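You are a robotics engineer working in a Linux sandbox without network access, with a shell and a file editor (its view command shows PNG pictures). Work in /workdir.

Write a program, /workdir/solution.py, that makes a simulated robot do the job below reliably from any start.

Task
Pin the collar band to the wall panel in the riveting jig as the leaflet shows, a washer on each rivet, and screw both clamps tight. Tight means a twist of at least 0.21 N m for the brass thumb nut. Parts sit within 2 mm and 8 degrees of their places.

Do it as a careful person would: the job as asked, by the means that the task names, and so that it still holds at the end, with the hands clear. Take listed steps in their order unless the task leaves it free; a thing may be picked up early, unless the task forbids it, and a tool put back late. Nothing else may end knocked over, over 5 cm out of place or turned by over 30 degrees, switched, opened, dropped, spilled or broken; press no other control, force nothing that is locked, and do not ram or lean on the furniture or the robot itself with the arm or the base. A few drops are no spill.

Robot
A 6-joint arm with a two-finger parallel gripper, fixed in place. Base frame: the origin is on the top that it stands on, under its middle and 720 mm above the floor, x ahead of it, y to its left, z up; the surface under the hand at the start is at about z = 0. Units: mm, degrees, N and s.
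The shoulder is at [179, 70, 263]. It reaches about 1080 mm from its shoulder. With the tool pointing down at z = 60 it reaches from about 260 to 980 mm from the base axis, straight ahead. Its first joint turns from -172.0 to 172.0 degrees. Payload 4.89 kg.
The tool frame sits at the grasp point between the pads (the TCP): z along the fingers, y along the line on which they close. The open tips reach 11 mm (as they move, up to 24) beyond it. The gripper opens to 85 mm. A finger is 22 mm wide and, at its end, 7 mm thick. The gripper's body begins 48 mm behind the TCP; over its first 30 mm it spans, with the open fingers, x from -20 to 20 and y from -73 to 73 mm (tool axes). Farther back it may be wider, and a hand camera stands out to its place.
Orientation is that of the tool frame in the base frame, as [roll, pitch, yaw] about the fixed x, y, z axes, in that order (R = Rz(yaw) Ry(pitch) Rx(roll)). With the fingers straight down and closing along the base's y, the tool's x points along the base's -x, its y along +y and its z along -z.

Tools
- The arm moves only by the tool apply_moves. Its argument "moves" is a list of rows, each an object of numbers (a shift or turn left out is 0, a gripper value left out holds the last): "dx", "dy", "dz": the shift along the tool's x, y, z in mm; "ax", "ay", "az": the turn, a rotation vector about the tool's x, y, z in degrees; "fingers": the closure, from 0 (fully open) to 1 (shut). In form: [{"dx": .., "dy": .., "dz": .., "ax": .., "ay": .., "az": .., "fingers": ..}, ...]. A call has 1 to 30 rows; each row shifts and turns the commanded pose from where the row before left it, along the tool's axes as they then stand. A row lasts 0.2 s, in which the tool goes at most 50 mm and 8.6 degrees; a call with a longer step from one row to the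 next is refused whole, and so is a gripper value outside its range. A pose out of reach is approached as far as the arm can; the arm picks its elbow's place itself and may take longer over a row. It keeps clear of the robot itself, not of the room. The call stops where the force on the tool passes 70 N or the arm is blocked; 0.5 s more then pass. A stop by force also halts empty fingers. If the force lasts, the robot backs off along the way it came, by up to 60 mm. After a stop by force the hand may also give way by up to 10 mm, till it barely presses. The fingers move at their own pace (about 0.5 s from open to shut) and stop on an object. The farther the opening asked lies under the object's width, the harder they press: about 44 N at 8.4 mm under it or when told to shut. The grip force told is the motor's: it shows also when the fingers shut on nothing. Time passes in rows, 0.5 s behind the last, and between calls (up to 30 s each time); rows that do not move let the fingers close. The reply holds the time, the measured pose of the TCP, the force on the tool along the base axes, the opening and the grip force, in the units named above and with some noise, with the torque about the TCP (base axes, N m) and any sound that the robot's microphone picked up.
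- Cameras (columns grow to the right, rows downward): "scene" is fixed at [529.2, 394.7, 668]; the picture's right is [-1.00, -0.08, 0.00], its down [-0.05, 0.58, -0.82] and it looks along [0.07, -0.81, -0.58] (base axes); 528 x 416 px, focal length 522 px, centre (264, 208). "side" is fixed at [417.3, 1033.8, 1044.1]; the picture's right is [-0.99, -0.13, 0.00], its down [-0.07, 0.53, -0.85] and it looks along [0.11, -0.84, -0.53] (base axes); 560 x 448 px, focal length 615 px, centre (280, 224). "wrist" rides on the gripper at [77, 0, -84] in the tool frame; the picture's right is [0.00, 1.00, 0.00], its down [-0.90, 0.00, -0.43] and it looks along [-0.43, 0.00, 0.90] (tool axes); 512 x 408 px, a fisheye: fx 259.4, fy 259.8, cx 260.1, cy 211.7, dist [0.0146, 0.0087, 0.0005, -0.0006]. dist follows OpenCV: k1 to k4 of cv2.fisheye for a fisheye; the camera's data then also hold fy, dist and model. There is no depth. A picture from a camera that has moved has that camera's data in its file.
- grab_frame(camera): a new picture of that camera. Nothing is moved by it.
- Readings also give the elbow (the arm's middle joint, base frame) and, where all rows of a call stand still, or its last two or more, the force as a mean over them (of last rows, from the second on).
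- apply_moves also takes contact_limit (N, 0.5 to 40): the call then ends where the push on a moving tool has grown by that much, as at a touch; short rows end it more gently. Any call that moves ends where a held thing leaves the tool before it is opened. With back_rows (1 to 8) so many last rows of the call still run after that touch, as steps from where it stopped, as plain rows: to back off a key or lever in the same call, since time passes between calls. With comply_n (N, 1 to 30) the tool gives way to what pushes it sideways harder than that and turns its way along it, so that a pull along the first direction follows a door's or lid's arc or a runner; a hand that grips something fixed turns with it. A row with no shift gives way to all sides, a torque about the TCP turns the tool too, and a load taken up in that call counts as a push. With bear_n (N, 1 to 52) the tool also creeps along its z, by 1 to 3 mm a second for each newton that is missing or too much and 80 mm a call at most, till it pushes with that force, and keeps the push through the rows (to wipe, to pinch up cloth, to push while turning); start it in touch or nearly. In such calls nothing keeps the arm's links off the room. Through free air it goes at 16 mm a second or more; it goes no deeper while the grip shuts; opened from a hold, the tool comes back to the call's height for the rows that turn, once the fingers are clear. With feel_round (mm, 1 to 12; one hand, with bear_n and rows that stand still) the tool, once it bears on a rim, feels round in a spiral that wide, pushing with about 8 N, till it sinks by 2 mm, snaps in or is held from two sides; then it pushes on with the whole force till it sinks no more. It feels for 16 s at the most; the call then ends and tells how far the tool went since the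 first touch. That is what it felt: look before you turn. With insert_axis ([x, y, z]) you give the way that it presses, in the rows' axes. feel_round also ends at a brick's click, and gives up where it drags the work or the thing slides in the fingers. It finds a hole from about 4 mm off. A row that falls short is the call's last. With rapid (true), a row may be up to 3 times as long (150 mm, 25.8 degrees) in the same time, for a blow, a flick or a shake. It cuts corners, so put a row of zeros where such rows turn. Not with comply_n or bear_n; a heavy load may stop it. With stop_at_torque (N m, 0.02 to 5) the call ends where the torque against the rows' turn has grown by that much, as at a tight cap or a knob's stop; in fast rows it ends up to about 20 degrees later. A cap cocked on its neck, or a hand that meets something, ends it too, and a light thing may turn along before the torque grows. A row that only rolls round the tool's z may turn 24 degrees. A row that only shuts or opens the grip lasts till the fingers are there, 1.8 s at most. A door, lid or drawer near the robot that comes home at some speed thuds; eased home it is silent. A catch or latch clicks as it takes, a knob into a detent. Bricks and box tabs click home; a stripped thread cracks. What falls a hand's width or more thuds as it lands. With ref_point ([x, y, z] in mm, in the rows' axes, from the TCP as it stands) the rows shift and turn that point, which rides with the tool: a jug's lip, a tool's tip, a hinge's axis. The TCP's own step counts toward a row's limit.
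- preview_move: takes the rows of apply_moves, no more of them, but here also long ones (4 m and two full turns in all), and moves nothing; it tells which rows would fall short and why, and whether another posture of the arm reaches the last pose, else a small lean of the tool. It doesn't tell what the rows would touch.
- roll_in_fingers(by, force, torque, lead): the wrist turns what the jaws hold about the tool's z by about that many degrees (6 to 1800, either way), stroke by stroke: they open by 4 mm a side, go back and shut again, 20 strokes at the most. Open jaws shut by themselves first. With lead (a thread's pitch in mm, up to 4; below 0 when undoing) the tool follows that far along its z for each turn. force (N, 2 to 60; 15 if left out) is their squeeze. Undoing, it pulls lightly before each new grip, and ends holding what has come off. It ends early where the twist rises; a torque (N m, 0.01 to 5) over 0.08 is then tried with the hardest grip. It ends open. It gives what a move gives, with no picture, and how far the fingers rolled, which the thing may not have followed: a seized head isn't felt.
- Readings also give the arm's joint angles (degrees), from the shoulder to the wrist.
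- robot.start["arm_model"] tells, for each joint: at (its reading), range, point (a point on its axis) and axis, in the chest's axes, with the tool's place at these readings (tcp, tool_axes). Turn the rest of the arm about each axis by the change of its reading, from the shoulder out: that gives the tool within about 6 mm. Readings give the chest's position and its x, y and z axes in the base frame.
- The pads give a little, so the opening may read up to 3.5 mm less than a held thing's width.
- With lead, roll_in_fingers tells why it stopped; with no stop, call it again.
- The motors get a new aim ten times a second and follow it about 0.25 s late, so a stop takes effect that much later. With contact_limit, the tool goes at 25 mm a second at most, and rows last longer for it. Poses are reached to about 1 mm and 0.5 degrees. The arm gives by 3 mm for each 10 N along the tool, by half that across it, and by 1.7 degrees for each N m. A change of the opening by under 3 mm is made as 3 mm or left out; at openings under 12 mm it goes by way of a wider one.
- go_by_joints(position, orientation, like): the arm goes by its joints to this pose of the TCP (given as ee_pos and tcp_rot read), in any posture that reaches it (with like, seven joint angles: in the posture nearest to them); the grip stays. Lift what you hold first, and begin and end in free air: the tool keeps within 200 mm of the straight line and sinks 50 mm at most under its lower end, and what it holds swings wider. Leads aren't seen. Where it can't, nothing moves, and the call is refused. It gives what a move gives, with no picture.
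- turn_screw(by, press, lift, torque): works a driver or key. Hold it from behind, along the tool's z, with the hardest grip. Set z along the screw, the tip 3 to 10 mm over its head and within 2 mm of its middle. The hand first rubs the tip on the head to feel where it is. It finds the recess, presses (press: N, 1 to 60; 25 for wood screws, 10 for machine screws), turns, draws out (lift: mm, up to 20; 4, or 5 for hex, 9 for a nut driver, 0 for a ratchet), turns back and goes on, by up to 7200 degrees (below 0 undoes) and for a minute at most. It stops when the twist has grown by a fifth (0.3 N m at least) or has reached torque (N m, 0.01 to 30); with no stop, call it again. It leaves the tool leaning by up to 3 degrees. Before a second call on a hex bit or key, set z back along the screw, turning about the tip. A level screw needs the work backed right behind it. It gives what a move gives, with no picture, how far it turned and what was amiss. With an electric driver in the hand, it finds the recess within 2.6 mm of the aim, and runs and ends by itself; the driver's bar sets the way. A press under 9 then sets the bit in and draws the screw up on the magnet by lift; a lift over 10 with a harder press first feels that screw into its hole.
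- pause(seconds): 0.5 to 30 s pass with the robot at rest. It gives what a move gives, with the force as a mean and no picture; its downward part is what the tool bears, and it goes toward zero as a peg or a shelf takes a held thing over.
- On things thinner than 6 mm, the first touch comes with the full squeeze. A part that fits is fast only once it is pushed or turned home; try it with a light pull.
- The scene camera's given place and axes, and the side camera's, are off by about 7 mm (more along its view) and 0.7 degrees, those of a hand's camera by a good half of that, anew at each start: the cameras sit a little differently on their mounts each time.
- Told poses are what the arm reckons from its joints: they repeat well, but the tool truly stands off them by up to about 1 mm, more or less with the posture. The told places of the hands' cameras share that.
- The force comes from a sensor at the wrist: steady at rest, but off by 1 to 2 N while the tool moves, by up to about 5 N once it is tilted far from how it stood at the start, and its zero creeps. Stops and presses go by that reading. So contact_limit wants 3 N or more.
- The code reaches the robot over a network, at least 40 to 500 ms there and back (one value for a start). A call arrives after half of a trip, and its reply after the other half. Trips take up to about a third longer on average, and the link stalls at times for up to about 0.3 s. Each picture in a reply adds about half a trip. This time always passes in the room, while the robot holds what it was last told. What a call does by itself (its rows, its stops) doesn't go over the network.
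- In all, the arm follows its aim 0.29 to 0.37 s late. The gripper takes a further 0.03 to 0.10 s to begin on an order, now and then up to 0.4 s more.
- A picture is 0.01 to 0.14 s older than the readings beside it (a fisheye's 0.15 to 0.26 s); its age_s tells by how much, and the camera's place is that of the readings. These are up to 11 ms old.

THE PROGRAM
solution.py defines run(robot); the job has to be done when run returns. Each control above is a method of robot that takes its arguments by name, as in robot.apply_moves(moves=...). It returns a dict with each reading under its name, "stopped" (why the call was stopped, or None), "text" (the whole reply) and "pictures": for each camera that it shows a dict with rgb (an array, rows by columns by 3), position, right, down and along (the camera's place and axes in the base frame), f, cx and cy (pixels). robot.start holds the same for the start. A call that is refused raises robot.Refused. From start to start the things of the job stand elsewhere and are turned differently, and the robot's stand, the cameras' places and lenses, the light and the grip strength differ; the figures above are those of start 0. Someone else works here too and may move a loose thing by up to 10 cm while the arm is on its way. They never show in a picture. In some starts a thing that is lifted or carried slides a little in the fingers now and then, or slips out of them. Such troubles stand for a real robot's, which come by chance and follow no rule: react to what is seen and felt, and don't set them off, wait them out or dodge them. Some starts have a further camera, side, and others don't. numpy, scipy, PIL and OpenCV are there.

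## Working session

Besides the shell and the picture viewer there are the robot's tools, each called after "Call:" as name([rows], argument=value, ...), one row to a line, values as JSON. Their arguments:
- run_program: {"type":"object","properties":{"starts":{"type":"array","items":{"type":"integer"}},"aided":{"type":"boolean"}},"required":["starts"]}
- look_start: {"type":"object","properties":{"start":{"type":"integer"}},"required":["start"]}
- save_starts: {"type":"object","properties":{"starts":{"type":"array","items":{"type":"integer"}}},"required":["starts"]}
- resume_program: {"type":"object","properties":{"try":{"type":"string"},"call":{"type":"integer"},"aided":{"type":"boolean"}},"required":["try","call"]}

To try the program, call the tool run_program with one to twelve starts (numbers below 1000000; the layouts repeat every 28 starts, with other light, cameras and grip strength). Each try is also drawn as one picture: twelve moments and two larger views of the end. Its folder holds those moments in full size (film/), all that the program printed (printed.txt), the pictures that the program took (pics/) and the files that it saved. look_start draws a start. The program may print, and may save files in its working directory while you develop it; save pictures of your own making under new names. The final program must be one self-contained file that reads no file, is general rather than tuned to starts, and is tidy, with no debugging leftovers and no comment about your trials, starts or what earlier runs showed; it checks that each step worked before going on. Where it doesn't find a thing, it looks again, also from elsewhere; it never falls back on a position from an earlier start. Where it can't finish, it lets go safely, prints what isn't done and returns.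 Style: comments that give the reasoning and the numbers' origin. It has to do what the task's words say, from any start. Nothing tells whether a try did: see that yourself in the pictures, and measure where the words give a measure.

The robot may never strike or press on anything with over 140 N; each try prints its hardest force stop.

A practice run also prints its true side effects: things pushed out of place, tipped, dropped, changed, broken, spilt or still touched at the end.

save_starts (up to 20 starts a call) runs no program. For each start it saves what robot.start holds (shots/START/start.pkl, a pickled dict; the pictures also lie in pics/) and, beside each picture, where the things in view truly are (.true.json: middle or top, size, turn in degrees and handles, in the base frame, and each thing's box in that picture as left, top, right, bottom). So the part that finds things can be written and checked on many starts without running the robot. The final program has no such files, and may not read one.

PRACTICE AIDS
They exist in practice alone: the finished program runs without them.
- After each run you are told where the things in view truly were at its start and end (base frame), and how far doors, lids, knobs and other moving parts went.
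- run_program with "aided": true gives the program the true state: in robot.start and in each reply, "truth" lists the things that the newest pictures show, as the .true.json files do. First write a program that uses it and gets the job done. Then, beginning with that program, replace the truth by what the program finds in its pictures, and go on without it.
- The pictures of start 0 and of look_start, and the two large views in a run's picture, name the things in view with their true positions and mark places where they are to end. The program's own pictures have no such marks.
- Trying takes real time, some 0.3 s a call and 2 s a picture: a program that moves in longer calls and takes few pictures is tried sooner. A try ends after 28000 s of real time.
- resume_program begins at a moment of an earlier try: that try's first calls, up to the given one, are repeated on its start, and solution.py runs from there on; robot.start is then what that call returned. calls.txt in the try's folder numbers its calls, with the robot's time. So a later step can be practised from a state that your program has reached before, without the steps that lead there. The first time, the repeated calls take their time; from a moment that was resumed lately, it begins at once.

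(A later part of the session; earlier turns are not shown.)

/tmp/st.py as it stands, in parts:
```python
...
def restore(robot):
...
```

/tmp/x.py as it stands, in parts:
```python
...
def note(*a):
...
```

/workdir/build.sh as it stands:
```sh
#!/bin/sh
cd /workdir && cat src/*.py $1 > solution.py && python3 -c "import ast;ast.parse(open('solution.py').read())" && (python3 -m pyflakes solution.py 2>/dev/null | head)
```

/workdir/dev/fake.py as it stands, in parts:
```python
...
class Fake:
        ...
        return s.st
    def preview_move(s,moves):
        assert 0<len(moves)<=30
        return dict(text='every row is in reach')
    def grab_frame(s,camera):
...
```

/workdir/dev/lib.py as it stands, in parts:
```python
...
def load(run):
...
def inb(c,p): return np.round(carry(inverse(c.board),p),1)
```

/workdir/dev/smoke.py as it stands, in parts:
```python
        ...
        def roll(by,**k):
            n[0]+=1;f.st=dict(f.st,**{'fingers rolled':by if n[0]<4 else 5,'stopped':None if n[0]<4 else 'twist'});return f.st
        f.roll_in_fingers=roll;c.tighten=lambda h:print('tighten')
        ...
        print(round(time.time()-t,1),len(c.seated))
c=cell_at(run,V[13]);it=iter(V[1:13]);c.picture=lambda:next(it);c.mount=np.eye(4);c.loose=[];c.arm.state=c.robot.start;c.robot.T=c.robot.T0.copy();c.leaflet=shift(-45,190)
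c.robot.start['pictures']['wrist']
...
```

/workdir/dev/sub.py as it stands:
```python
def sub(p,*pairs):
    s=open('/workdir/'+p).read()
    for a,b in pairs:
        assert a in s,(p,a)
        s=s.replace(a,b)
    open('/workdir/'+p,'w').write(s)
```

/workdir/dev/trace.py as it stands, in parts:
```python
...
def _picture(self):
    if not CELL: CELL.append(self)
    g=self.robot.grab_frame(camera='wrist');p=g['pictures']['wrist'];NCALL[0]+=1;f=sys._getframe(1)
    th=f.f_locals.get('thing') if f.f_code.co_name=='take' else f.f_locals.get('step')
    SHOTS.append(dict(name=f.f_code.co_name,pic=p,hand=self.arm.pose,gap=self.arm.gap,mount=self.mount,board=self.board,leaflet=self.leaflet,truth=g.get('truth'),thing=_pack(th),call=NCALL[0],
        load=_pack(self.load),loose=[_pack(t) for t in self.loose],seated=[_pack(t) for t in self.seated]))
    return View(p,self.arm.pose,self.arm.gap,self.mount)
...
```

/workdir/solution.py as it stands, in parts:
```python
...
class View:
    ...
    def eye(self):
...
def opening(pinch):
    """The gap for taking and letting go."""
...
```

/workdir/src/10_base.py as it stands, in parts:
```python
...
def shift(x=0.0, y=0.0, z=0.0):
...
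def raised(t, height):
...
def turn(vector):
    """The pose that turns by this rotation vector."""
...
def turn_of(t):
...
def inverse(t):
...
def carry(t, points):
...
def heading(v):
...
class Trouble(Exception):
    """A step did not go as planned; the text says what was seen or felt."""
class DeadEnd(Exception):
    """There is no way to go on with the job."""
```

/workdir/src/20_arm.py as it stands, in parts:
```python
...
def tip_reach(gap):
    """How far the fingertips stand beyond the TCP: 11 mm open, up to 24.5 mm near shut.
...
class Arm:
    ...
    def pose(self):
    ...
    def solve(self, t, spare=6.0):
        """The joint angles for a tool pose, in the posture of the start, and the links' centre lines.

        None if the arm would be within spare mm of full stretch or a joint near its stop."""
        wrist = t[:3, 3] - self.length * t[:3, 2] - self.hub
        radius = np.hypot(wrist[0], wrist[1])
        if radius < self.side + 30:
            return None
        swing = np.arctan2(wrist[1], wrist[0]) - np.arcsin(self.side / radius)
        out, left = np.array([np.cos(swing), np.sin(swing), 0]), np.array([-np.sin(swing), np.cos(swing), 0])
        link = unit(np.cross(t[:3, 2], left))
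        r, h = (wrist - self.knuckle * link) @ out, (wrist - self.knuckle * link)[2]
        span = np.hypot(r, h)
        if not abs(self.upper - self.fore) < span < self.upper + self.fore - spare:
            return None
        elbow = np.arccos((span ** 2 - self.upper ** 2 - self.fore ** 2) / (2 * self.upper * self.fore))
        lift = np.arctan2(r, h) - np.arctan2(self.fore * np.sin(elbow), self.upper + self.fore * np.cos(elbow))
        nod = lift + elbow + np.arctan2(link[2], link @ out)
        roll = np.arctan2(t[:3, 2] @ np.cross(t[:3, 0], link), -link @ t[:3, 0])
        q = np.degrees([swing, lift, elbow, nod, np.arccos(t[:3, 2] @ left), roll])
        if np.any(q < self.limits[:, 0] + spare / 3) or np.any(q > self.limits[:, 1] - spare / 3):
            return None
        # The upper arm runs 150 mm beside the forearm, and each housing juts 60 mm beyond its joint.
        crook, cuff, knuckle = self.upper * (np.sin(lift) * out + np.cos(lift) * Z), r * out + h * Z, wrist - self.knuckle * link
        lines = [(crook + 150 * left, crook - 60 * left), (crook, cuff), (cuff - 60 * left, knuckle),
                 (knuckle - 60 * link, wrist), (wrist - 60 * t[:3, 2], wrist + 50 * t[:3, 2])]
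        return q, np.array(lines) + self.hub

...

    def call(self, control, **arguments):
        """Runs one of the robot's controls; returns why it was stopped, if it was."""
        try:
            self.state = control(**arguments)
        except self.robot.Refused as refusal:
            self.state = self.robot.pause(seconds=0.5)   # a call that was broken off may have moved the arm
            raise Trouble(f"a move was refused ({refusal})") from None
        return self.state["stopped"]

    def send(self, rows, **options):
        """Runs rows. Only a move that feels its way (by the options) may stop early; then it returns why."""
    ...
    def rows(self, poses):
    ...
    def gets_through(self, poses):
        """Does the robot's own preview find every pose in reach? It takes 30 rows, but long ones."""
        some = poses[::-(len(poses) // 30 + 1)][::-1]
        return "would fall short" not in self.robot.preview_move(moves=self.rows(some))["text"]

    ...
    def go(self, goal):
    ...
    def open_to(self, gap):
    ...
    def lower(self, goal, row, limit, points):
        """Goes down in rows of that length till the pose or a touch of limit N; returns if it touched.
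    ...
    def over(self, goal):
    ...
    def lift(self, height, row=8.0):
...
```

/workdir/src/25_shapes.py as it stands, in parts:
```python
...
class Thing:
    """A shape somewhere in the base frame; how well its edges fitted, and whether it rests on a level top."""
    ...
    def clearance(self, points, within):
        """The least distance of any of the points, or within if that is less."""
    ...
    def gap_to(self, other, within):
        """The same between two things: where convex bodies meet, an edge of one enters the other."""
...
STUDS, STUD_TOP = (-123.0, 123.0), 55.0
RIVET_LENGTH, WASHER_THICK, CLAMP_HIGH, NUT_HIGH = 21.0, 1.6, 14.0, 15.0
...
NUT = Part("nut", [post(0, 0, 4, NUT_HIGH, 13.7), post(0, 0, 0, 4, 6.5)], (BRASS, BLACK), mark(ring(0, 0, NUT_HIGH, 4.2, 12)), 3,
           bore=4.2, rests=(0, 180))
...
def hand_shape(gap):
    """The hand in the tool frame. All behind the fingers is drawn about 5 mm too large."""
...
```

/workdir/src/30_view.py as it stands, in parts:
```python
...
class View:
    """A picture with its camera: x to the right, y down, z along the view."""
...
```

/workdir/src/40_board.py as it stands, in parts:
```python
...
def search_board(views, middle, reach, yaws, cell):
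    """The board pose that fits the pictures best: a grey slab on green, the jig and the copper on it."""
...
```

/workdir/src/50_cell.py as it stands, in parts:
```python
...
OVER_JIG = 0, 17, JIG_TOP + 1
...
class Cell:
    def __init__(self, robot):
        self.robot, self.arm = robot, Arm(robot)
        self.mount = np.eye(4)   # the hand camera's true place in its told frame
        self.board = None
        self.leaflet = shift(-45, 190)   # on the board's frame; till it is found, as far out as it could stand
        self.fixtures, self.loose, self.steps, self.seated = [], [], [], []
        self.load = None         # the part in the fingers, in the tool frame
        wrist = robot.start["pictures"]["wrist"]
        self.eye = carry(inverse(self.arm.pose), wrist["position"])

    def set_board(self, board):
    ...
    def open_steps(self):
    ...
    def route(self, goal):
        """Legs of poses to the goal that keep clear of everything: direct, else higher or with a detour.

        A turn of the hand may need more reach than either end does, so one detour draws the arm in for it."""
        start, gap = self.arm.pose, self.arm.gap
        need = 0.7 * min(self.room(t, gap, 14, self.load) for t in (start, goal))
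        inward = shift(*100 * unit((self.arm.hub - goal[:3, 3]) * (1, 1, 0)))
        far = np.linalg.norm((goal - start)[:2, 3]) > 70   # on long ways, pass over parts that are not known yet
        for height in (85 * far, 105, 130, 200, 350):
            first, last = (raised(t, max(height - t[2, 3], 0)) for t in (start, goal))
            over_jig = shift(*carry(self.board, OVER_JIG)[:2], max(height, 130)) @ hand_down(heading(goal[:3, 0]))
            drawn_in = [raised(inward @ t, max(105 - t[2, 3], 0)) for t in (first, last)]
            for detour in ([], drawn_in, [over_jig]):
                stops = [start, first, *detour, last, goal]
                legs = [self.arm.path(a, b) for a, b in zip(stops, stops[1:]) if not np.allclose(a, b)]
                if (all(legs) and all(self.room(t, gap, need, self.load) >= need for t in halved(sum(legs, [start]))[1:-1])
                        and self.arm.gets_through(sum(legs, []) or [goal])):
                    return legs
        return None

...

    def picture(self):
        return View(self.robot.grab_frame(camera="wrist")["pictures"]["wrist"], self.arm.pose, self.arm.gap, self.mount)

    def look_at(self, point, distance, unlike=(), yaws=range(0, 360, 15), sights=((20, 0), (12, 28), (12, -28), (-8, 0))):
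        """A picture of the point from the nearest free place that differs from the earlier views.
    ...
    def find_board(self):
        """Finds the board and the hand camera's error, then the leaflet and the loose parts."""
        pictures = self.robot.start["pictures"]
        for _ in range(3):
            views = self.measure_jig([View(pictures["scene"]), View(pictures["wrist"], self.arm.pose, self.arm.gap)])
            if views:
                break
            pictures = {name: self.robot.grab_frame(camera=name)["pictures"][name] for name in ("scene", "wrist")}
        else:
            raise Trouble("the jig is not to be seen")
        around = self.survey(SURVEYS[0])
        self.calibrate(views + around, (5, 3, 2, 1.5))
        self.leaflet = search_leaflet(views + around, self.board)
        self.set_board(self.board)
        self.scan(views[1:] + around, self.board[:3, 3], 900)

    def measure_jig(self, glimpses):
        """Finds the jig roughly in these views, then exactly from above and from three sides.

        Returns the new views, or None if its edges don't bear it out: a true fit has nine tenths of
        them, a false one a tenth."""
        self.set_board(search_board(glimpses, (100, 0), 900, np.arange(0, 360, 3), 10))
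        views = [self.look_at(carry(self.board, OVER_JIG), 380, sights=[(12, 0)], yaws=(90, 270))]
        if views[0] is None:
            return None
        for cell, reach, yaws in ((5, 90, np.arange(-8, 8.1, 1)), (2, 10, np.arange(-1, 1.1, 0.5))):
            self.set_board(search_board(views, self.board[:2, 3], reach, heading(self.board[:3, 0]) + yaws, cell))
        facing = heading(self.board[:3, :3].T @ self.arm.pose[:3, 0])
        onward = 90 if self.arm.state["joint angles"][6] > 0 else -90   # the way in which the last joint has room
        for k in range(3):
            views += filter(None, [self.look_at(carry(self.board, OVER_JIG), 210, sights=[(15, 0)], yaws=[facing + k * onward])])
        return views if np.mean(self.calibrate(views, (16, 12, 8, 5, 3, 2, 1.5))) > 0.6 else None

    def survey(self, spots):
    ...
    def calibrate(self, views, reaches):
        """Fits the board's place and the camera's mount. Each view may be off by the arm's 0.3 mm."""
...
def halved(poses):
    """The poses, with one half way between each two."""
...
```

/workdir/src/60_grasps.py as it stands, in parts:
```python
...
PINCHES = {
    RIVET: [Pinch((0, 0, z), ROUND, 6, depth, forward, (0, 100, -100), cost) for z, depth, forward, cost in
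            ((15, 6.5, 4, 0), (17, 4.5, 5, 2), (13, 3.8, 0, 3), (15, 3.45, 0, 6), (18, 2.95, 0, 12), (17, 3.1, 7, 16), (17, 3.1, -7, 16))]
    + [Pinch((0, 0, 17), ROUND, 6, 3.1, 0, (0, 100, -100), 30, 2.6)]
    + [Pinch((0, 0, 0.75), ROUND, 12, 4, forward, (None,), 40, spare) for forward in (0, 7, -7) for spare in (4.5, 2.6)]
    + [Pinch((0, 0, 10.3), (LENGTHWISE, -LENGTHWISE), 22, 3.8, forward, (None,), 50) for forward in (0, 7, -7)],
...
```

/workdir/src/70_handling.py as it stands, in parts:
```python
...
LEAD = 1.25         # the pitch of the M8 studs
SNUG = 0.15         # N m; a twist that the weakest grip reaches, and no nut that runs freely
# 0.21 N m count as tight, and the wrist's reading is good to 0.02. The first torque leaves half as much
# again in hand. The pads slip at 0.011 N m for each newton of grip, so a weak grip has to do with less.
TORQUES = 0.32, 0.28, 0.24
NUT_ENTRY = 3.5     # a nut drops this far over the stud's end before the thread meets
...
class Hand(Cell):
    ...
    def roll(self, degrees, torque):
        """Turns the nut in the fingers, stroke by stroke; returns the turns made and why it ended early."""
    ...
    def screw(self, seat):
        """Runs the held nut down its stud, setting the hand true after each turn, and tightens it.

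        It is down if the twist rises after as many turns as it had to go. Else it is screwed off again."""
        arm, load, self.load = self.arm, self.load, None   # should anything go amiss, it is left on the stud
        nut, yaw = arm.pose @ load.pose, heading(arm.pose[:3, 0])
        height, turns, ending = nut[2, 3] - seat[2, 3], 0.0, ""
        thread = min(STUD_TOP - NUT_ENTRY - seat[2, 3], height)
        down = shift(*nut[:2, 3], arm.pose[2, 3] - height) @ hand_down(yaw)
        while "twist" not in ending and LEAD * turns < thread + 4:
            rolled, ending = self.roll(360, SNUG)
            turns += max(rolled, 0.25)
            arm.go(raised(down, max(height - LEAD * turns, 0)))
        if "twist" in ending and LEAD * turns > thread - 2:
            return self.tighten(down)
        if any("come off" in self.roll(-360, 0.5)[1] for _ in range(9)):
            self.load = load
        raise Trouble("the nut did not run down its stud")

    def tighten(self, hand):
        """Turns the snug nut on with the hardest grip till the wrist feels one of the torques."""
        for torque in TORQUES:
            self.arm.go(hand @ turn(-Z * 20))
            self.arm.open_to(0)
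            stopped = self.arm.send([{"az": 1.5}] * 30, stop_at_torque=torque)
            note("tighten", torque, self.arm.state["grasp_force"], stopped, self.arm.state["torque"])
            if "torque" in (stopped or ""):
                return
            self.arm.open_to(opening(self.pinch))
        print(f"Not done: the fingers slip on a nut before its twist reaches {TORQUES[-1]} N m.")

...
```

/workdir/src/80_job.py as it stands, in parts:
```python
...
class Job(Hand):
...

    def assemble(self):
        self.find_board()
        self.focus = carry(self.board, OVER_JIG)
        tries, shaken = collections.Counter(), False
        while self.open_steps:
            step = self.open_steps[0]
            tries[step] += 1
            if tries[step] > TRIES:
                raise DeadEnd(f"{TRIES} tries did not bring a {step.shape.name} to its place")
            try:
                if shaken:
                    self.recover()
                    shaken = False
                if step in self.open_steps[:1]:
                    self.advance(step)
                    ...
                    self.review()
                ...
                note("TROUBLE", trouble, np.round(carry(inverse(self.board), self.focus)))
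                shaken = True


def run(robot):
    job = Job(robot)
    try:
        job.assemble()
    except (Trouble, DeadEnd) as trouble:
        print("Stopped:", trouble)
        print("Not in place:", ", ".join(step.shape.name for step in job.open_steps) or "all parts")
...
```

```bash
cd /workdir && cat > dev/exp3.py <<'E'
def _run(robot):
    robot.start.setdefault('pictures',{})
    if 'wrist' not in robot.start['pictures']: robot.start['pictures']['wrist']=robot.grab_frame(camera='wrist')['pictures']['wrist']
    c=restore(robot);arm=c.arm;step=c.open_steps[0]
    c.pinch=PINCHES[NUT][0];c.empty_gap=14;c.origin=c.load.pose;c.touched=True;c.focus=step.middle
    def yaw(*label):
        t=robot.grab_frame(camera='wrist')['truth'];n=[x for x in t if x['name'].endswith('nut') and np.linalg.norm(x['centre']-step.middle)<15]
        note('YAW',*label,[x['yaw'] for x in n],arm.state['torque'],arm.state['contact_force'],arm.gap,arm.state['grasp_force'])
    H=[];c.tighten=H.append
    c.screw(step.pose);hand=H[0];yaw('snug')
    def row(st): return st and st.split(':')[0][-6:]
    arm.go(hand@turn(Z*30));arm.open_to(0);arm.send([{"az":-4}]*22);yaw('backed')
    for T in (.02,.03,.05,.08,.12,.16,.2):
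        arm.open_to(34);arm.go(hand@turn(-Z*20));arm.open_to(0)
        st=arm.send([{"az":1.5}]*(8 if T<.04 else 30),stop_at_torque=T);yaw('grip',T,row(st))
    arm.open_to(34);arm.go(hand@turn(-Z*20));arm.open_to(0)
    arm.send([{"az":1.5}]*30);yaw('slip slow')
    arm.send([{"az":8}]*8);yaw('slip fast')
    arm.open_to(34);arm.lift(25)
    top=step.pose[2,3]+NUT_HIGH
    for gap,bear in ((15,30),(15,45),(8,45),(20,45)):
        arm.open_to(gap)
        at=pose((*hand[:2,3],top+tip_reach(gap)),hand[:3,:3])@turn(-Z*20)
        arm.go(raised(at,8));arm.lower(raised(at,-2),1,4,[(0,0,0)])
        arm.send([{}]*6,bear_n=bear);note('bear',round(arm.over(at),1),arm.gap,arm.state['contact_force'],arm.state['torque'])
        p0=arm.pose
        st=arm.send([{"az":3}]*20,bear_n=bear)
        note('press',gap,bear,st,(inverse(p0)@arm.pose)[:3,3].round(1),turn_of(inverse(p0)@arm.pose).round(1),arm.gap,arm.state['contact_force'],arm.state['torque'])
        arm.lift(25);yaw('pressed')
E
cat dev/trace.py /tmp/st.py dev/exp3.py > /tmp/x.py; ./build.sh /tmp/x.py
```

```text
(no output)
```

Call:
resume_program(try="021_start136", call=683, aided=true)

```text
start 136: the program ran to its end; ended at 1249 s after 77 calls; force stops 0; side effects: none; picture: runs/023_start136/film.png
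truly, at the start (base frame, mm): toothed wall panel middle [393.0, -142.0, 28.0], turned -90.0 degrees; lipped collar band middle [286.0, -142.0, 27.0], turned -90.0 degrees; flat-head rivet middle [196.0, -437.0, 23.0], turned 127.0 degrees; copper washer middle [290.0, -645.0, 25.0], turned -90.0 degrees; flat-head rivet middle [332.0, -797.0, 23.0], turned 105.0 degrees; copper washer middle [290.0, -691.0, 25.0], turned -90.0 degrees; flat-head rivet middle [404.0, -603.0, 23.0], turned -107.0 degrees; copper washer middle [290.0, -737.0, 25.0], turned -90.0 degrees; flat-head rivet middle [413.0, -560.0, 23.0], turned -97.0 degrees; copper washer middle [290.0, -783.0, 25.0], turned -90.0 degrees; flat-head rivet middle [207.0, -703.0, 23.0], turned 173.0 degrees; copper washer middle [290.0, -829.0, 25.0], turned -90.0 degrees; strap clamp middle [398.0, -733.0, 18.0], turned 91.0 degrees; strap clamp middle [405.0, -641.0, 18.0], turned 5.0 degrees; brass thumb nut middle [195.0, -254.0, 20.0], turned 4.0 degrees; brass thumb nut middle [439.0, -454.0, 20.0], turned 5.0 degrees
truly, at the end (base frame, mm): toothed wall panel middle [313.0, -440.0, 38.0], turned -90.0 degrees; lipped collar band middle [281.0, -441.0, 38.0], turned -90.0 degrees; flat-head rivet middle [285.0, -360.0, 38.0], turned 126.0 degrees; copper washer middle [285.0, -480.0, 33.0], turned -89.0 degrees; flat-head rivet middle [286.0, -520.0, 38.0], turned 113.0 degrees; copper washer middle [286.0, -440.0, 33.0], turned -66.0 degrees; flat-head rivet middle [285.0, -480.0, 38.0], turned -106.0 degrees; copper washer middle [286.0, -520.0, 33.0], turned -72.0 degrees; flat-head rivet middle [285.0, -400.0, 38.0], turned -96.0 degrees; copper washer middle [285.0, -360.0, 33.0], turned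 -112.0 degrees; flat-head rivet middle [285.0, -440.0, 38.0], turned -179.0 degrees; copper washer middle [285.0, -400.0, 33.0], turned -65.0 degrees; strap clamp middle [285.0, -564.0, 37.0], turned -90.0 degrees; strap clamp middle [285.0, -315.0, 37.0], turned 90.0 degrees; brass thumb nut middle [416.0, -261.0, 20.0], turned 1.0 degrees; brass thumb nut middle [285.0, -317.0, 51.0], turned -26.0 degrees
self.send(self.rows(between) + [{}] * rest, **options)
           ~~~~~~~~~^^^^^^^^^^^^^^^^^^^^^^^^^^^^^^^^^^^^^^^^^^^^^
  File "solution.py", line 204, in send
    raise Trouble(f"a move was {stopped.partition(';')[0]}")
<run_path>.Trouble: a move was stopped in row 3: the held thing left the tool

seated 14 sim 1249 real 1479 pics 0 troubles 0
```

```bash
cd /workdir; grep -v "anchor\|sits\|STOP" runs/023_start136/log.txt | cut -c1-200
```

```text
  978 c1 p0 roll 360.0 78.3 None [-179.8   -0.3   30.4]
 1004 c3 p0 roll 360.0 77.1 None [-179.6    0.1   29.9]
 1029 c5 p0 roll 360.0 76.7 None [179.7   0.3  30.1]
 1055 c7 p0 roll 360.0 74.5 None [179.8   0.   30. ]
 1081 c9 p0 roll 360.0 73.3 None [-179.9   -0.2   29.8]
 1107 c11 p0 roll 360.0 72.1 None [-179.7    0.4   30.1]
 1126 c13 p0 roll 8.0 72.2 the twist at the wrist rose to the torque asked for [-179.9   -0.1 -174.9]
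 1128 c14 p0 YAW snug [-10.0] [0.03, 0.06, -0.01] [0.4, -0.2, 0.1] 42.3 0.0
 1137 c17 p0 YAW backed [74.0] [0.04, -0.02, -0.03] [-0.1, -0.2, 0.0] 27.3 21.0
 1144 c21 p0 YAW grip 0.02  row 3 [70.0] [0.07, -0.01, -0.03] [-0.4, -0.1, -0.5] 27.6 20.7
 1150 c25 p0 YAW grip 0.03 None [58.0] [0.1, 0.09, 0.02] [0.6, -0.6, 0.8] 27.6 21.5
 1166 c29 p0 YAW grip 0.05 None [13.0] [0.02, -0.05, 0.02] [-0.5, 0.1, 0.1] 27.6 20.7
 1176 c33 p0 YAW grip 0.08 row 13 [-5.0] [0.09, 0.02, -0.07] [0.0, -0.1, -0.1] 27.6 21.5
 1183 c37 p0 YAW grip 0.12  row 8 [-5.0] [0.1, -0.02, -0.1] [0.1, -0.4, 0.1] 27.3 20.7
 1193 c41 p0 YAW grip 0.16 row 11 [-9.0] [0.07, 0.03, -0.15] [0.3, -0.5, 0.0] 27.3 20.6
 1202 c45 p0 YAW grip 0.2 row 14 [-12.0] [0.04, -0.04, -0.06] [-0.2, -0.2, 0.2] 27.3 20.2
 1214 c49 p0 YAW slip slow [-21.0] [0.05, 0.03, 0.1] [0.2, -0.3, 0.3] 27.9 20.8
 1217 c50 p0 YAW slip fast [-22.0] [0.08, -0.01, 0.06] [-1.2, 0.9, 0.8] 27.6 20.4
 1231 c56 p0 bear -0.8 16.5 [-0.6, 6.1, 29.1] [0.35, 0.09, -0.07]
 1233 c57 p0 press 15 30 stopped in row 4: the held thing left the tool; the commanded pose is now the measured one [ 1.1 -0.3 -0.1] [0.1 0.1 3.8] 15.3 [-0.3, -1.0, 1.6] [0.03, -0.01, 0.0]
 1234 c58 p0 YAW pressed [-22.0] [0.06, -0.05, -0.01] [-0.5, -0.3, 0.1] 15.3 0.0
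 1243 c62 p0 bear -0.9 17.1 [-0.6, 7.3, 43.8] [0.48, 0.12, 0.01]
 1248 c63 p0 press 15 45 None [3.  2.7 0.1] [-0.1 -0.4 59.3] 16.5 [-15.1, 5.3, 44.5] [0.56, -0.01, 0.38]
 1249 c64 p0 Traceback (most recent call last): |   File "solution.py", line 1765, in run |     try: _run(robot) |          ~~~~^^^^^^^ |   File "solution.py", line 1807, in _run |     arm.lift(25);ya
```

```bash
cd /workdir && python3 - <<'E'
exec(open('dev/sub.py').read())
sub('src/70_handling.py',
("""# 0.21 N m count as tight, and the wrist's reading is good to 0.02. The first torque leaves half as much
# again in hand. The pads slip at 0.011 N m for each newton of grip, so a weak grip has to do with less.
TORQUES = 0.32, 0.28, 0.24""",
"""# 0.21 N m count as tight. The first torque leaves half as much again in hand. The pads slip at about
# 0.011 N m for each newton of grip, so a weak grip goes as far as it can and then proves a lower one.
TORQUES = 0.32, 0.27, 0.22"""))
E
```

```text
(no output)
```

Call:
save_starts(starts=[124,140,141,143,144,145,149,152,155,156,157,158,159,160,161,162,164,165,166,167])

```text
shots/124: start.pkl, pics/000_scene.true.json, pics/000_wrist.true.json, pics/000_side.true.json
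shots/140: start.pkl, pics/000_scene.true.json, pics/000_wrist.true.json, pics/000_side.true.json
shots/141: start.pkl, pics/000_scene.true.json, pics/000_wrist.true.json, pics/000_side.true.json
shots/143: start.pkl, pics/000_scene.true.json, pics/000_wrist.true.json, pics/000_side.true.json
shots/144: start.pkl, pics/000_scene.true.json, pics/000_wrist.true.json, pics/000_side.true.json
shots/145: start.pkl, pics/000_scene.true.json, pics/000_wrist.true.json, pics/000_side.true.json
shots/149: start.pkl, pics/000_scene.true.json, pics/000_wrist.true.json, pics/000_side.true.json
shots/152: start.pkl, pics/000_scene.true.json, pics/000_wrist.true.json, pics/000_side.true.json
shots/155: start.pkl, pics/000_scene.true.json, pics/000_wrist.true.json, pics/000_side.true.json
shots/156: start.pkl, pics/000_scene.true.json, pics/000_wrist.true.json, pics/000_side.true.json
shots/157: start.pkl, pics/000_scene.true.json, pics/000_wrist.true.json, pics/000_side.true.json
shots/158: start.pkl, pics/000_scene.true.json, pics/000_wrist.true.json, pics/000_side.true.json
shots/159: start.pkl, pics/000_scene.true.json, pics/000_wrist.true.json, pics/000_side.true.json
shots/160: start.pkl, pics/000_scene.true.json, pics/000_wrist.true.json, pics/000_side.true.json
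shots/161: start.pkl, pics/000_scene.true.json, pics/000_wrist.true.json, pics/000_side.true.json
shots/162: start.pkl, pics/000_scene.true.json, pics/000_wrist.true.json, pics/000_side.true.json
shots/164: start.pkl, pics/000_scene.true.json, pics/000_wrist.true.json, pics/000_side.true.json
shots/165: start.pkl, pics/000_scene.true.json, pics/000_wrist.true.json, pics/000_side.true.json
shots/166: start.pkl, pics/000_scene.true.json, pics/000_wrist.true.json, pics/000_side.true.json
shots/167: start.pkl, pics/000_scene.true.json, pics/000_wrist.true.json, pics/000_side.true.json
```

```bash
cd /workdir; cat > dev/opening.py <<'E'
"""The first steps on saved starts: board search from the start pictures, and the way to the first view."""
exec(open('dev/lib.py').read());exec(open('dev/fake.py').read())
import os,json
from multiprocessing import Pool
def one(n):
    f=Fake(n);c=Job(f);P=f.start['pictures']
    tr=[t for k in P for t in (lambda x:x if isinstance(x,list) else x['things'])(json.load(open(f'shots/{n}/pics/000_{k}.true.json')))]
    p=[t for t in tr if 'panel' in t['name']]
    b=search_board([View(P['scene']),View(P['wrist'],c.arm.pose,85)],(100,0),900,np.arange(0,360,3),10);c.set_board(b)
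    err=''
    if p:
        e=inverse(shift(*p[0]['centre'][:2])@turn(Z*p[0]['yaw'])@shift(297,-107.7))@b;err=f"{np.linalg.norm(e[:2,3]):.0f}mm {heading(e[:3,0]):.0f}deg"
    q=np.delete(f.start['joint angles'],2);s=c.arm.solve(c.arm.pose,0);c.picture=lambda:'pic'
    room=c.room(c.arm.pose,85,14)
    ok=c.look_at(carry(b,OVER_JIG),380,sights=[(12,0)],yaws=(90,270))
    return f"{n}/{n%28} tcp {np.round(f.start['ee_pos'])} q {q.round()} dq {np.abs(s[0]-q).max():.0f} room {room:.0f} {err} {ok}"
ns=sorted(int(d) for d in os.listdir('shots') if int(d)>=int(sys.argv[1]))
with Pool(2) as p: print('\n'.join(p.map(one,ns,1)))
E
python3 dev/opening.py 100; python3 - <<'E'
import glob,json,numpy as np,collections
d=collections.defaultdict(set)
for f in glob.glob('/workdir/runs/*/pics/000_wrist.json')+glob.glob('/workdir/shots/*/pics/000_wrist.json'):
    if '/022_' in f or '/023_' in f: continue
    k=f.split('/')[3];n=int(k.split('start')[-1].split('_')[0])
    d[n].add(tuple(np.round(json.load(open(f))['position'],-1).astype(int).tolist()))
P=np.array([list(v)[0] for v in d.values()]);print(len(P),P.min(0),P.max(0))
print([(n,v) for n,v in sorted(d.items()) if n%28==12])
E
```

```text
124/12 tcp [  16. -503.  329.] q [-110.    2.  106.  107.   90. -110.] dq 0 room 14 10mm -0deg pic
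140/0 tcp [ 399. -453.  305.] q [-67.  11.  99. 110.  90. -67.] dq 0 room 14 7mm 0deg pic
141/1 tcp [ 219. -430.  265.] q [-87.  -1. 119. 118.  90. -87.] dq 0 room 0 3mm 0deg pic
143/3 tcp [  -2. -459.  295.] q [-114.   -2.  115.  112.   90. -115.] dq 0 room 14 22mm 3deg pic
144/4 tcp [526.  75. 321.] q [ -7.  -3. 111. 108.  90.  -7.] dq 0 room 14 12mm 0deg pic
145/5 tcp [486. 195. 262.] q [  8.   0. 118. 118.  90.   8.] dq 0 room 14 15mm 0deg pic
149/9 tcp [ 106. -422.  273.] q [-102.   -7.  122.  116.   90. -102.] dq 0 room 14 5mm -0deg pic
152/12 tcp [ 459. -233.  350.] q [-47.  -5. 109. 104.  90. -47.] dq 0 room 14 10mm -0deg pic
155/15 tcp [595.  31. 342.] q [-11.   6. 100. 105.  90. -11.] dq 0 room 14 20mm 0deg pic
156/16 tcp [ 530. -148.  356.] q [-33.  -1. 104. 103.  90. -33.] dq 0 room 14 26mm -3deg pic
157/17 tcp [ 458. -396.  262.] q [-59.  13. 104. 116.  90. -59.] dq 0 room 12 17mm -3deg pic
158/18 tcp [621. 100. 277.] q [ -4.  13. 101. 114.  90.  -4.] dq 0 room 14 27mm 0deg pic
159/19 tcp [ 539. -336.  302.] q [-48.  14.  96. 110.  90. -48.] dq 0 room 14 10mm -0deg pic
160/20 tcp [ 185. -514.  313.] q [-91.   6. 104. 110.  90. -91.] dq 0 room 14 5mm -3deg pic
161/21 tcp [ 222. -398.  282.] q [-86.  -7. 121. 114.  90. -86.] dq 0 room 14 17mm 0deg pic
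162/22 tcp [ 176. -605.  296.] q [-92.  18.  91. 109.  90. -92.] dq 0 room 14 10mm -0deg pic
164/24 tcp [ 477. -357.  313.] q [-55.   8. 101. 109.  90. -55.] dq 0 room 14 10mm -0deg pic
165/25 tcp [ 418. -350.  337.] q [-60.   1. 105. 106.  90. -60.] dq 0 room 14 3mm 0deg pic
166/26 tcp [ 364. -369.  347.] q [-67.  -3. 107. 104.  90. -67.] dq 0 room 14 7mm 0deg pic
167/27 tcp [ 231. -476.  336.] q [-86.   2. 105. 106.  90. -86.] dq 0 room 0 23mm -3deg pic
93 [ -90 -600  340] [540 390 440]
[(12, {(280, -470, 390)}), (68, {(-80, -490, 340)}), (124, {(-60, -500, 410)}), (152, {(380, -230, 430)})]
```

```bash
cd /workdir && cat > tmp.py <<'E'
exec(open('dev/lib.py').read());exec(open('dev/fake.py').read())
for n in (141,167,157):
    f=Fake(n);c=Job(f);P=f.start['pictures']
    b=search_board([View(P['scene']),View(P['wrist'],c.arm.pose,85)],(100,0),900,np.arange(0,360,3),10);c.set_board(b)
    s=c.arm.solve(c.arm.pose);links=np.linspace(s[1][:,0],s[1][:,1],6).reshape(-1,3);h=Thing(hand_shape(85),c.arm.pose)
    print(n,inb(c,c.arm.pose[:3,3]),inb(c,c.arm.hub),[(t.shape.name[:5],round(t.clearance(links,200)),round(h.gap_to(t,99))) for t in c.fixtures],np.round(f.start['tcp_rot']))
E
python3 tmp.py
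```

```text
141 [304.6 262.2 264.8] [721.3  70.8 262.9] [('bench', 200, 99), ('walls', 59, 45), ('leafl', 200, 99), ('board', 200, 99), ('jig', 200, 99), ('studs', 200, 99), ('cups,', 200, 99), ('stand', 117, 99), ('plate', 200, 99)] [ 180.   -0. -180.]
167 [242.7 278.3 336.2] [710.4  86.9 263. ] [('bench', 200, 99), ('walls', 29, 26), ('leafl', 200, 99), ('board', 200, 99), ('jig', 200, 99), ('studs', 200, 99), ('cups,', 200, 99), ('stand', 117, 99), ('plate', 200, 99)] [-180.    0. -180.]
157 [296.4 311.4 261.7] [714.3 -62.7 263.1] [('bench', 200, 99), ('walls', 62, 12), ('leafl', 200, 99), ('board', 200, 99), ('jig', 200, 99), ('studs', 200, 99), ('cups,', 200, 99), ('stand', 114, 99), ('plate', 200, 99)] [-180.    0. -180.]
```

```bash
cd /workdir && python3 - <<'E'
exec(open('dev/sub.py').read())
sub('src/50_cell.py',
("""        need = 0.7 * min(self.room(t, gap, 14, self.load) for t in (start, goal))
""","""        here, there = (self.room(t, gap, 14, self.load) for t in (start, goal))
        need = 0.7 * min(here or 14, there)

        def is_free(poses):
            tight = (self.room(t, gap, need, self.load) < need for t in halved([start] + poses)[1:-1])
            return not any(tight if here else itertools.dropwhile(bool, tight))   # it may lead out of a tight place

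"""),
("""                if (all(legs) and all(self.room(t, gap, need, self.load) >= need for t in halved(sum(legs, [start]))[1:-1])
                        and self.arm.gets_through(sum(legs, []) or [goal])):
""","""                if all(legs) and is_free(sum(legs, [])) and self.arm.gets_through(sum(legs, []) or [goal]):
"""))
sub('dev/fake.py',("    def preview_move","    def pause(s,seconds): return s.st\n    def preview_move"))
sub('dev/smoke.py',("n[0]<4 else 5","n[0]<7 else 5"),("n[0]<4 else 'twist'","n[0]<7 else 'twist'"))
E
python3 dev/opening.py 0 | awk '{print $1,$(NF-4),$(NF-3),$(NF-2),$(NF-1),$NF}' | grep -v "room 14 .* pic" ; python3 dev/smoke.py | tail -4
```

```text
5/5 room 0 5mm 0deg pic
9/9 room 0 5mm -0deg pic
141/1 room 0 3mm 0deg pic
157/17 room 12 17mm -3deg pic
167/27 room 0 23mm -3deg pic
   roll 5 73.0 twist [180.    0.  164.8]
   roll 5 73.0 twist [180.    0.  164.8]
   roll 5 73.0 twist [180.    0.  164.8]
   roll 5 73.0 twist [180.    0.  164.8]Traceback (most recent call last):
  File "/workdir/dev/smoke.py", line 17, in <module>
    if step.shape is NUT: c.screw(step.pose)
                          ~~~~~~~^^^^^^^^^^^
  File "/workdir/src/70_handling.py", line 206, in screw
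    raise Trouble("the nut did not run down its stud")
Trouble: the nut did not run down its stud
```

```bash
cd /workdir && python3 - <<'E'
exec(open('dev/sub.py').read())
sub('src/70_handling.py',
("        thread = min(STUD_TOP - NUT_ENTRY - seat[2, 3], height)\n","        thread = STUD_TOP - NUT_ENTRY - seat[2, 3]\n"),
("LEAD * turns > thread - 2:","LEAD * turns > min(thread, height) - 2:"))
E
python3 dev/smoke.py | tail -4; python3 dev/randplan.py rivet 100 40 2>&1 | tail -2
```

```text
   roll 5 73.0 twist [180.    0.  164.8]
tighten
3.7 14
[-76. 205.   0.] ['panel', 'band', 'clamp', 'nut', 'nut', 'rivet', 'washer', 'washer', 'rivet', 'rivet', 'washer', 'rivet', 'washer', 'washer', 'clamp', 'rivet']
0 st(754, -743, 135) (19,212,87) [c3 p15>15 5s] [c6 p42>-34 1s] [c0 p0>0 0s]
0 st(393, -142, -90) (287,203,30) [c16 p0>0 3s] [c3 p48>-34 1s] [c0 p0>0 0s]
```

```bash
cd /workdir && python3 - <<'E'
exec(open('dev/sub.py').read())
sub('src/20_arm.py',
('''    def call(self, control, **arguments):
        """Runs one of the robot's controls; returns why it was stopped, if it was."""
        try:
            self.state = control(**arguments)
        except self.robot.Refused as refusal:
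            self.state = self.robot.pause(seconds=0.5)   # a call that was broken off may have moved the arm
            raise Trouble(f"a move was refused ({refusal})") from None
        return self.state["stopped"]
''','''    def ask(self, control, **arguments):
        """The reply of one of the robot's controls."""
        try:
            return control(**arguments)
        except self.robot.Refused as refusal:
            self.state = self.robot.pause(seconds=0.5)   # a call that was broken off may have moved the arm
            raise Trouble(f"a call was refused ({refusal})") from None

    def call(self, control, **arguments):
        """Runs a control that moves the arm; returns why it was stopped, if it was."""
        self.state = self.ask(control, **arguments)
        return self.state["stopped"]
'''),
('self.robot.preview_move(moves=self.rows(some))["text"]','self.ask(self.robot.preview_move, moves=self.rows(some))["text"]'),
("in the posture of the start, and","in the posture that the arm has, and"))
sub('src/50_cell.py',
('''        self.mount = np.eye(4)   # the hand camera's true place in its told frame
        self.board = None
        self.leaflet = shift(-45, 190)   # on the board's frame; till it is found, as far out as it could stand
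''','''        self.board = None
        self.leaflet = None      # its pose on the board's frame
        self.mount = None        # the hand camera's true pose in its told frame
'''),
('''    def picture(self):
        return View(self.robot.grab_frame(camera="wrist")["pictures"]["wrist"], self.arm.pose, self.arm.gap, self.mount)
''','''    def grab(self, camera):
        return self.arm.ask(self.robot.grab_frame, camera=camera)["pictures"][camera]

    def picture(self):
        return View(self.grab("wrist"), self.arm.pose, self.arm.gap, self.mount)
'''),
('''        pictures = self.robot.start["pictures"]
        for _ in range(3):
            views = self.measure_jig([View(pictures["scene"]), View(pictures["wrist"], self.arm.pose, self.arm.gap)])
            if views:
                break
            pictures = {name: self.robot.grab_frame(camera=name)["pictures"][name] for name in ("scene", "wrist")}
        else:
            raise Trouble("the jig is not to be seen")
''','''        self.mount, self.leaflet = np.eye(4), shift(-45, 190)   # till it is found, the leaflet counts as well out
        views = self.measure_jig([View(self.grab("scene")), self.picture()])
'''),
('''        """Finds the jig roughly in these views, then exactly from above and from three sides.

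        Returns the new views, or None if its edges don't bear it out: a true fit has nine tenths of
        them, a false one a tenth."""''','''        """Finds the jig roughly in these views, then exactly from above and from three sides; returns the new views."""'''),
('''        if views[0] is None:
            return None
''','''        if views[0] is None:
            raise Trouble("the hand can't get over the place where the jig seems to be")
'''),
('''        return views if np.mean(self.calibrate(views, (16, 12, 8, 5, 3, 2, 1.5))) > 0.6 else None
''','''        if np.mean(self.calibrate(views, (16, 12, 8, 5, 3, 2, 1.5))) < 0.6:   # a true fit has nine tenths of the edges
            raise Trouble("the jig is not where it seemed to be")
        return views
'''))
sub('src/70_handling.py',
('"""Runs the held nut down its stud, setting the hand true after each turn, and tightens it.',
 '"""Runs the held nut down its stud, setting the hand true after each half turn, and tightens it.'),
("self.roll(360, SNUG)","self.roll(180, SNUG)"),
("self.roll(-360, 0.5)[1] for _ in range(9))","self.roll(-180, 0.5)[1] for _ in range(round(2 * thread / LEAD) + 6))"),
('''            if "torque" in (stopped or ""):
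                return
''','''            if "torque" in (stopped or ""):
                print(f"A nut is tight: its twist reached {torque} N m.")
                return
'''))
sub('src/80_job.py',
('''    def assemble(self):
        self.find_board()
''','''    def get_bearings(self):
        for _ in range(4):
            try:
                return self.find_board()
            except Trouble as trouble:
                print(f"Looking again, since {trouble}.")
                self.arm.lift(50)   # a new point of view, and a wider one
        raise DeadEnd("the jig is not to be seen")

    def assemble(self):
        self.get_bearings()
'''),
('''                shaken = True
''','''                print(f"Trying again, since {trouble}.")
                shaken = True
'''),
('''        job.assemble()
''','''        job.assemble()
        print("All parts are in place.")
'''))
sub('dev/smoke.py',("n[0]<7 else 5","n[0]<13 else 5"),("n[0]<7 else 'twist'","n[0]<13 else 'twist'"),("it=iter(V[1:13])","it=iter([View(c.robot.start['pictures']['wrist'],c.robot.T0,85)]+V[1:13])"))
sub('dev/opening.py',("c=Job(f);P","c=Job(f);c.leaflet=shift(-45,190);P"))
sub('dev/trace.py',("g=self.robot.grab_frame(camera='wrist')","g=self.arm.ask(self.robot.grab_frame,camera='wrist')"))
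s=open('src/10_base.py').read()
open('src/10_base.py','w').write('''"""Pins the collar band to the wall panel in the riveting jig.

The leaflet's order is kept: five rivets head down into the pockets, the panel with its lip to the
back, the band with its lip to the front, a washer on each rivet, both clamps with their red noses
inward, and both thumb nuts, which are run down their studs and tightened.

The parts have a few tenths of a millimetre of play, and the cameras' told places are off by several
millimetres. So the hand camera is first calibrated on the jig. Each part is found by its colour and
fitted by its edges, and is sighted again in the fingers, together with the jig, just before it goes
in. A part that can't go to its seat as it lies is first set down upright on a free spot. Every step
is checked by sight or by feel; after a setback the hand is emptied, looks round and tries again.
"""
'''+s)
open('final.sh','w').write('''#!/bin/sh
cd /workdir && cat src/*.py | grep -v '^ *note(' | grep -v 'fitted.info' > solution.py && python3 -c "import ast;ast.parse(open('solution.py').read())" && ! grep -n 'note(\\|truth\\|info' solution.py
''')
E
chmod +x final.sh; python3 dev/smoke.py | tail -3; ./final.sh; wc -l solution.py; awk 'length>130' solution.py | wc -l; awk 'length>120' solution.py | wc -l; sed -n '/^class Job/,$p' solution.py
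```

```text
tighten
4.3 14
[-76. 205.   0.] ['panel', 'band', 'clamp', 'nut', 'nut', 'rivet', 'washer', 'washer', 'rivet', 'rivet', 'washer', 'rivet', 'washer', 'washer', 'clamp', 'rivet']
1742 solution.py
5
42
class Job(Hand):
    def __init__(self, robot):
        super().__init__(robot)
        self.focus = None   # the place of the part that is being worked on
        self.tried = []     # the places of all earlier ones: a part that is still there is tried later, or otherwise

    def on_jig(self, thing):
        return inside(carry(inverse(self.board) @ thing.pose, thing.shape.edge)[:, :2], (JIG.box[0][:2], JIG.box[1][:2]), 0).any()

    def stud_of(self, thing):
        """The open step on whose stud the thing is, if it is a nut that was left there."""
        for step in self.open_steps:
            if thing.shape is step.shape is self.open_steps[0].shape is NUT and thing.tilt < 10:
                x, y, z = carry(inverse(step.pose), thing.pose[:3, 3])
                if np.hypot(x, y) < 2.5 and step.pose[2, 3] + z < STUD_TOP - 1:
                    return step
        return None

    def tried_at(self, thing):
        return sum(np.linalg.norm(place - thing.middle) < 15 for place in self.tried)

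    def choose(self, shape):
        """The part to take next: a nut left on a stud, or what lies in the way on the jig, or the likeliest of that shape."""
        for look in range(3):
            wanted = [t for t in self.loose if self.stud_of(t)] or [t for t in self.loose if t.shape is shape or self.on_jig(t)]
            if wanted:
                return max(wanted, key=lambda t: 3 * self.on_jig(t) + t.fit + t.rests - t.tilt / 100 - self.tried_at(t))
            # It may have passed for something else, so all that is known of the loose parts is in doubt.
            self.scan(self.survey(SURVEYS[1 - look % 2]), self.board[:3, 3], 900, self.loose)
        raise Trouble(f"no loose {shape.name} is to be seen")

    def advance(self, step):
        """Brings a part to the step's seat, or to a spot where it can be taken better."""
        thing = self.choose(step.shape)
        self.focus, self.touched = thing.middle, False
        skipped = self.tried_at(thing)
        self.tried.append(thing.middle)
        thing = self.inspect(thing)
        begun = self.stud_of(thing)
        if begun:   # the stud holds it upright
            step, thing.pose = begun, pose(thing.middle - NUT.middle)
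        ways = (direct_plans if begun else plans)(self, thing, step.pose if thing.shape is step.shape else None)
        options = list(itertools.islice(ways, skipped + 1))
        if not options:
            raise Trouble(f"the fingers have no room at the {thing.shape.name}")
        plan = options[skipped % len(options)]
        if begun:
            self.grip(thing, plan)
        else:
            self.take(thing, plan)
            if not plan.final:
                return self.set_down(plan.goal)
            self.insert(plan.goal)
        if step.shape is NUT:
            self.screw(step.pose)   # its turns and its torque show that it sits
        self.release()
        if step.shape is not NUT and not self.is_there(step, [self.picture()]):
            raise Trouble(f"the {step.shape.name} does not sit in its place")
        self.seated.append(step)
        self.loose = [thing for thing in self.loose if thing.shape in self.missing]   # any others were mistaken

    def is_there(self, step, views):
        """Do these views show the part in its seat, or else two closer ones?"""
        return self.sits(step, views) or self.sits(step, self.two_views(step.middle, 170))

    def two_views(self, point, distance, **options):
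        views = []
        for _ in range(2):
            views += filter(None, [self.look_at(point, distance, views, **options)])
        return views

    def review(self):
        """Looks at the jig from two sides. Which of the next seats are taken, are the rivets and washers
        that lie open still there, and does anything lie about?"""
        middle = carry(self.board, OVER_JIG)
        views = self.two_views(middle, 190, sights=[(12, 0), (-5, 0)], yaws=(90, 270))
        for step in [s for s in self.open_steps if s.shape is self.open_steps[0].shape is not NUT]:
            if self.sits(step, views):
                self.seated.append(step)
        topmost = RIVET if all(thing.shape is RIVET for thing in self.seated) else WASHER
        for step in [s for s in self.seated if s.shape is topmost]:
            if not self.is_there(step, views):
                self.seated.remove(step)
        self.scan(views, middle, 190)

    def let_go(self):
        """Puts back what the hand holds, and lifts it clear."""
        if self.holds():
            self.arm.lift(HOVER)
            self.set_down(self.origin)
        elif self.load or self.arm.pose[2, 3] < 90:
            self.load = None
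            self.arm.open_to(min(max(self.arm.gap + 6, 13), 85))
            self.arm.lift(HOVER)

    def recover(self):
        """Empties the hand and looks round the part that gave trouble; if that may have changed the jig, at that too."""
        self.let_go()
        self.scan(self.two_views(self.focus, 230, sights=[(8, 0)]), self.focus, 150)
        if self.touched or np.linalg.norm(self.focus - carry(self.board, OVER_JIG)) < 130:
            self.review()

    def get_bearings(self):
        for _ in range(4):
            try:
                return self.find_board()
            except Trouble as trouble:
                print(f"Looking again, since {trouble}.")
                self.arm.lift(50)   # a new point of view, and a wider one
        raise DeadEnd("the jig is not to be seen")

    def assemble(self):
        self.get_bearings()
        self.focus = carry(self.board, OVER_JIG)
        tries, shaken = collections.Counter(), False
        while self.open_steps:
            step = self.open_steps[0]
            tries[step] += 1
            if tries[step] > TRIES:
                raise DeadEnd(f"{TRIES} tries did not bring a {step.shape.name} to its place")
            try:
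                if shaken:
                    self.recover()
                    shaken = False
                if step in self.open_steps[:1]:
                    self.advance(step)
                if not self.open_steps or step.shape is RIVET and self.open_steps[0].shape is PANEL:
                    self.review()
            except Trouble as trouble:
                print(f"Trying again, since {trouble}.")
                shaken = True


def run(robot):
    job = Job(robot)
    try:
        job.assemble()
        print("All parts are in place.")
    except (Trouble, DeadEnd) as trouble:
        print("Stopped:", trouble)
        print("Not in place:", ", ".join(step.shape.name for step in job.open_steps) or "all parts")
        try:
            job.let_go()
        except Trouble as trouble:
            print("The hand could not get clear:", trouble)
            robot.apply_moves(moves=[{"fingers": 0.5}])
```

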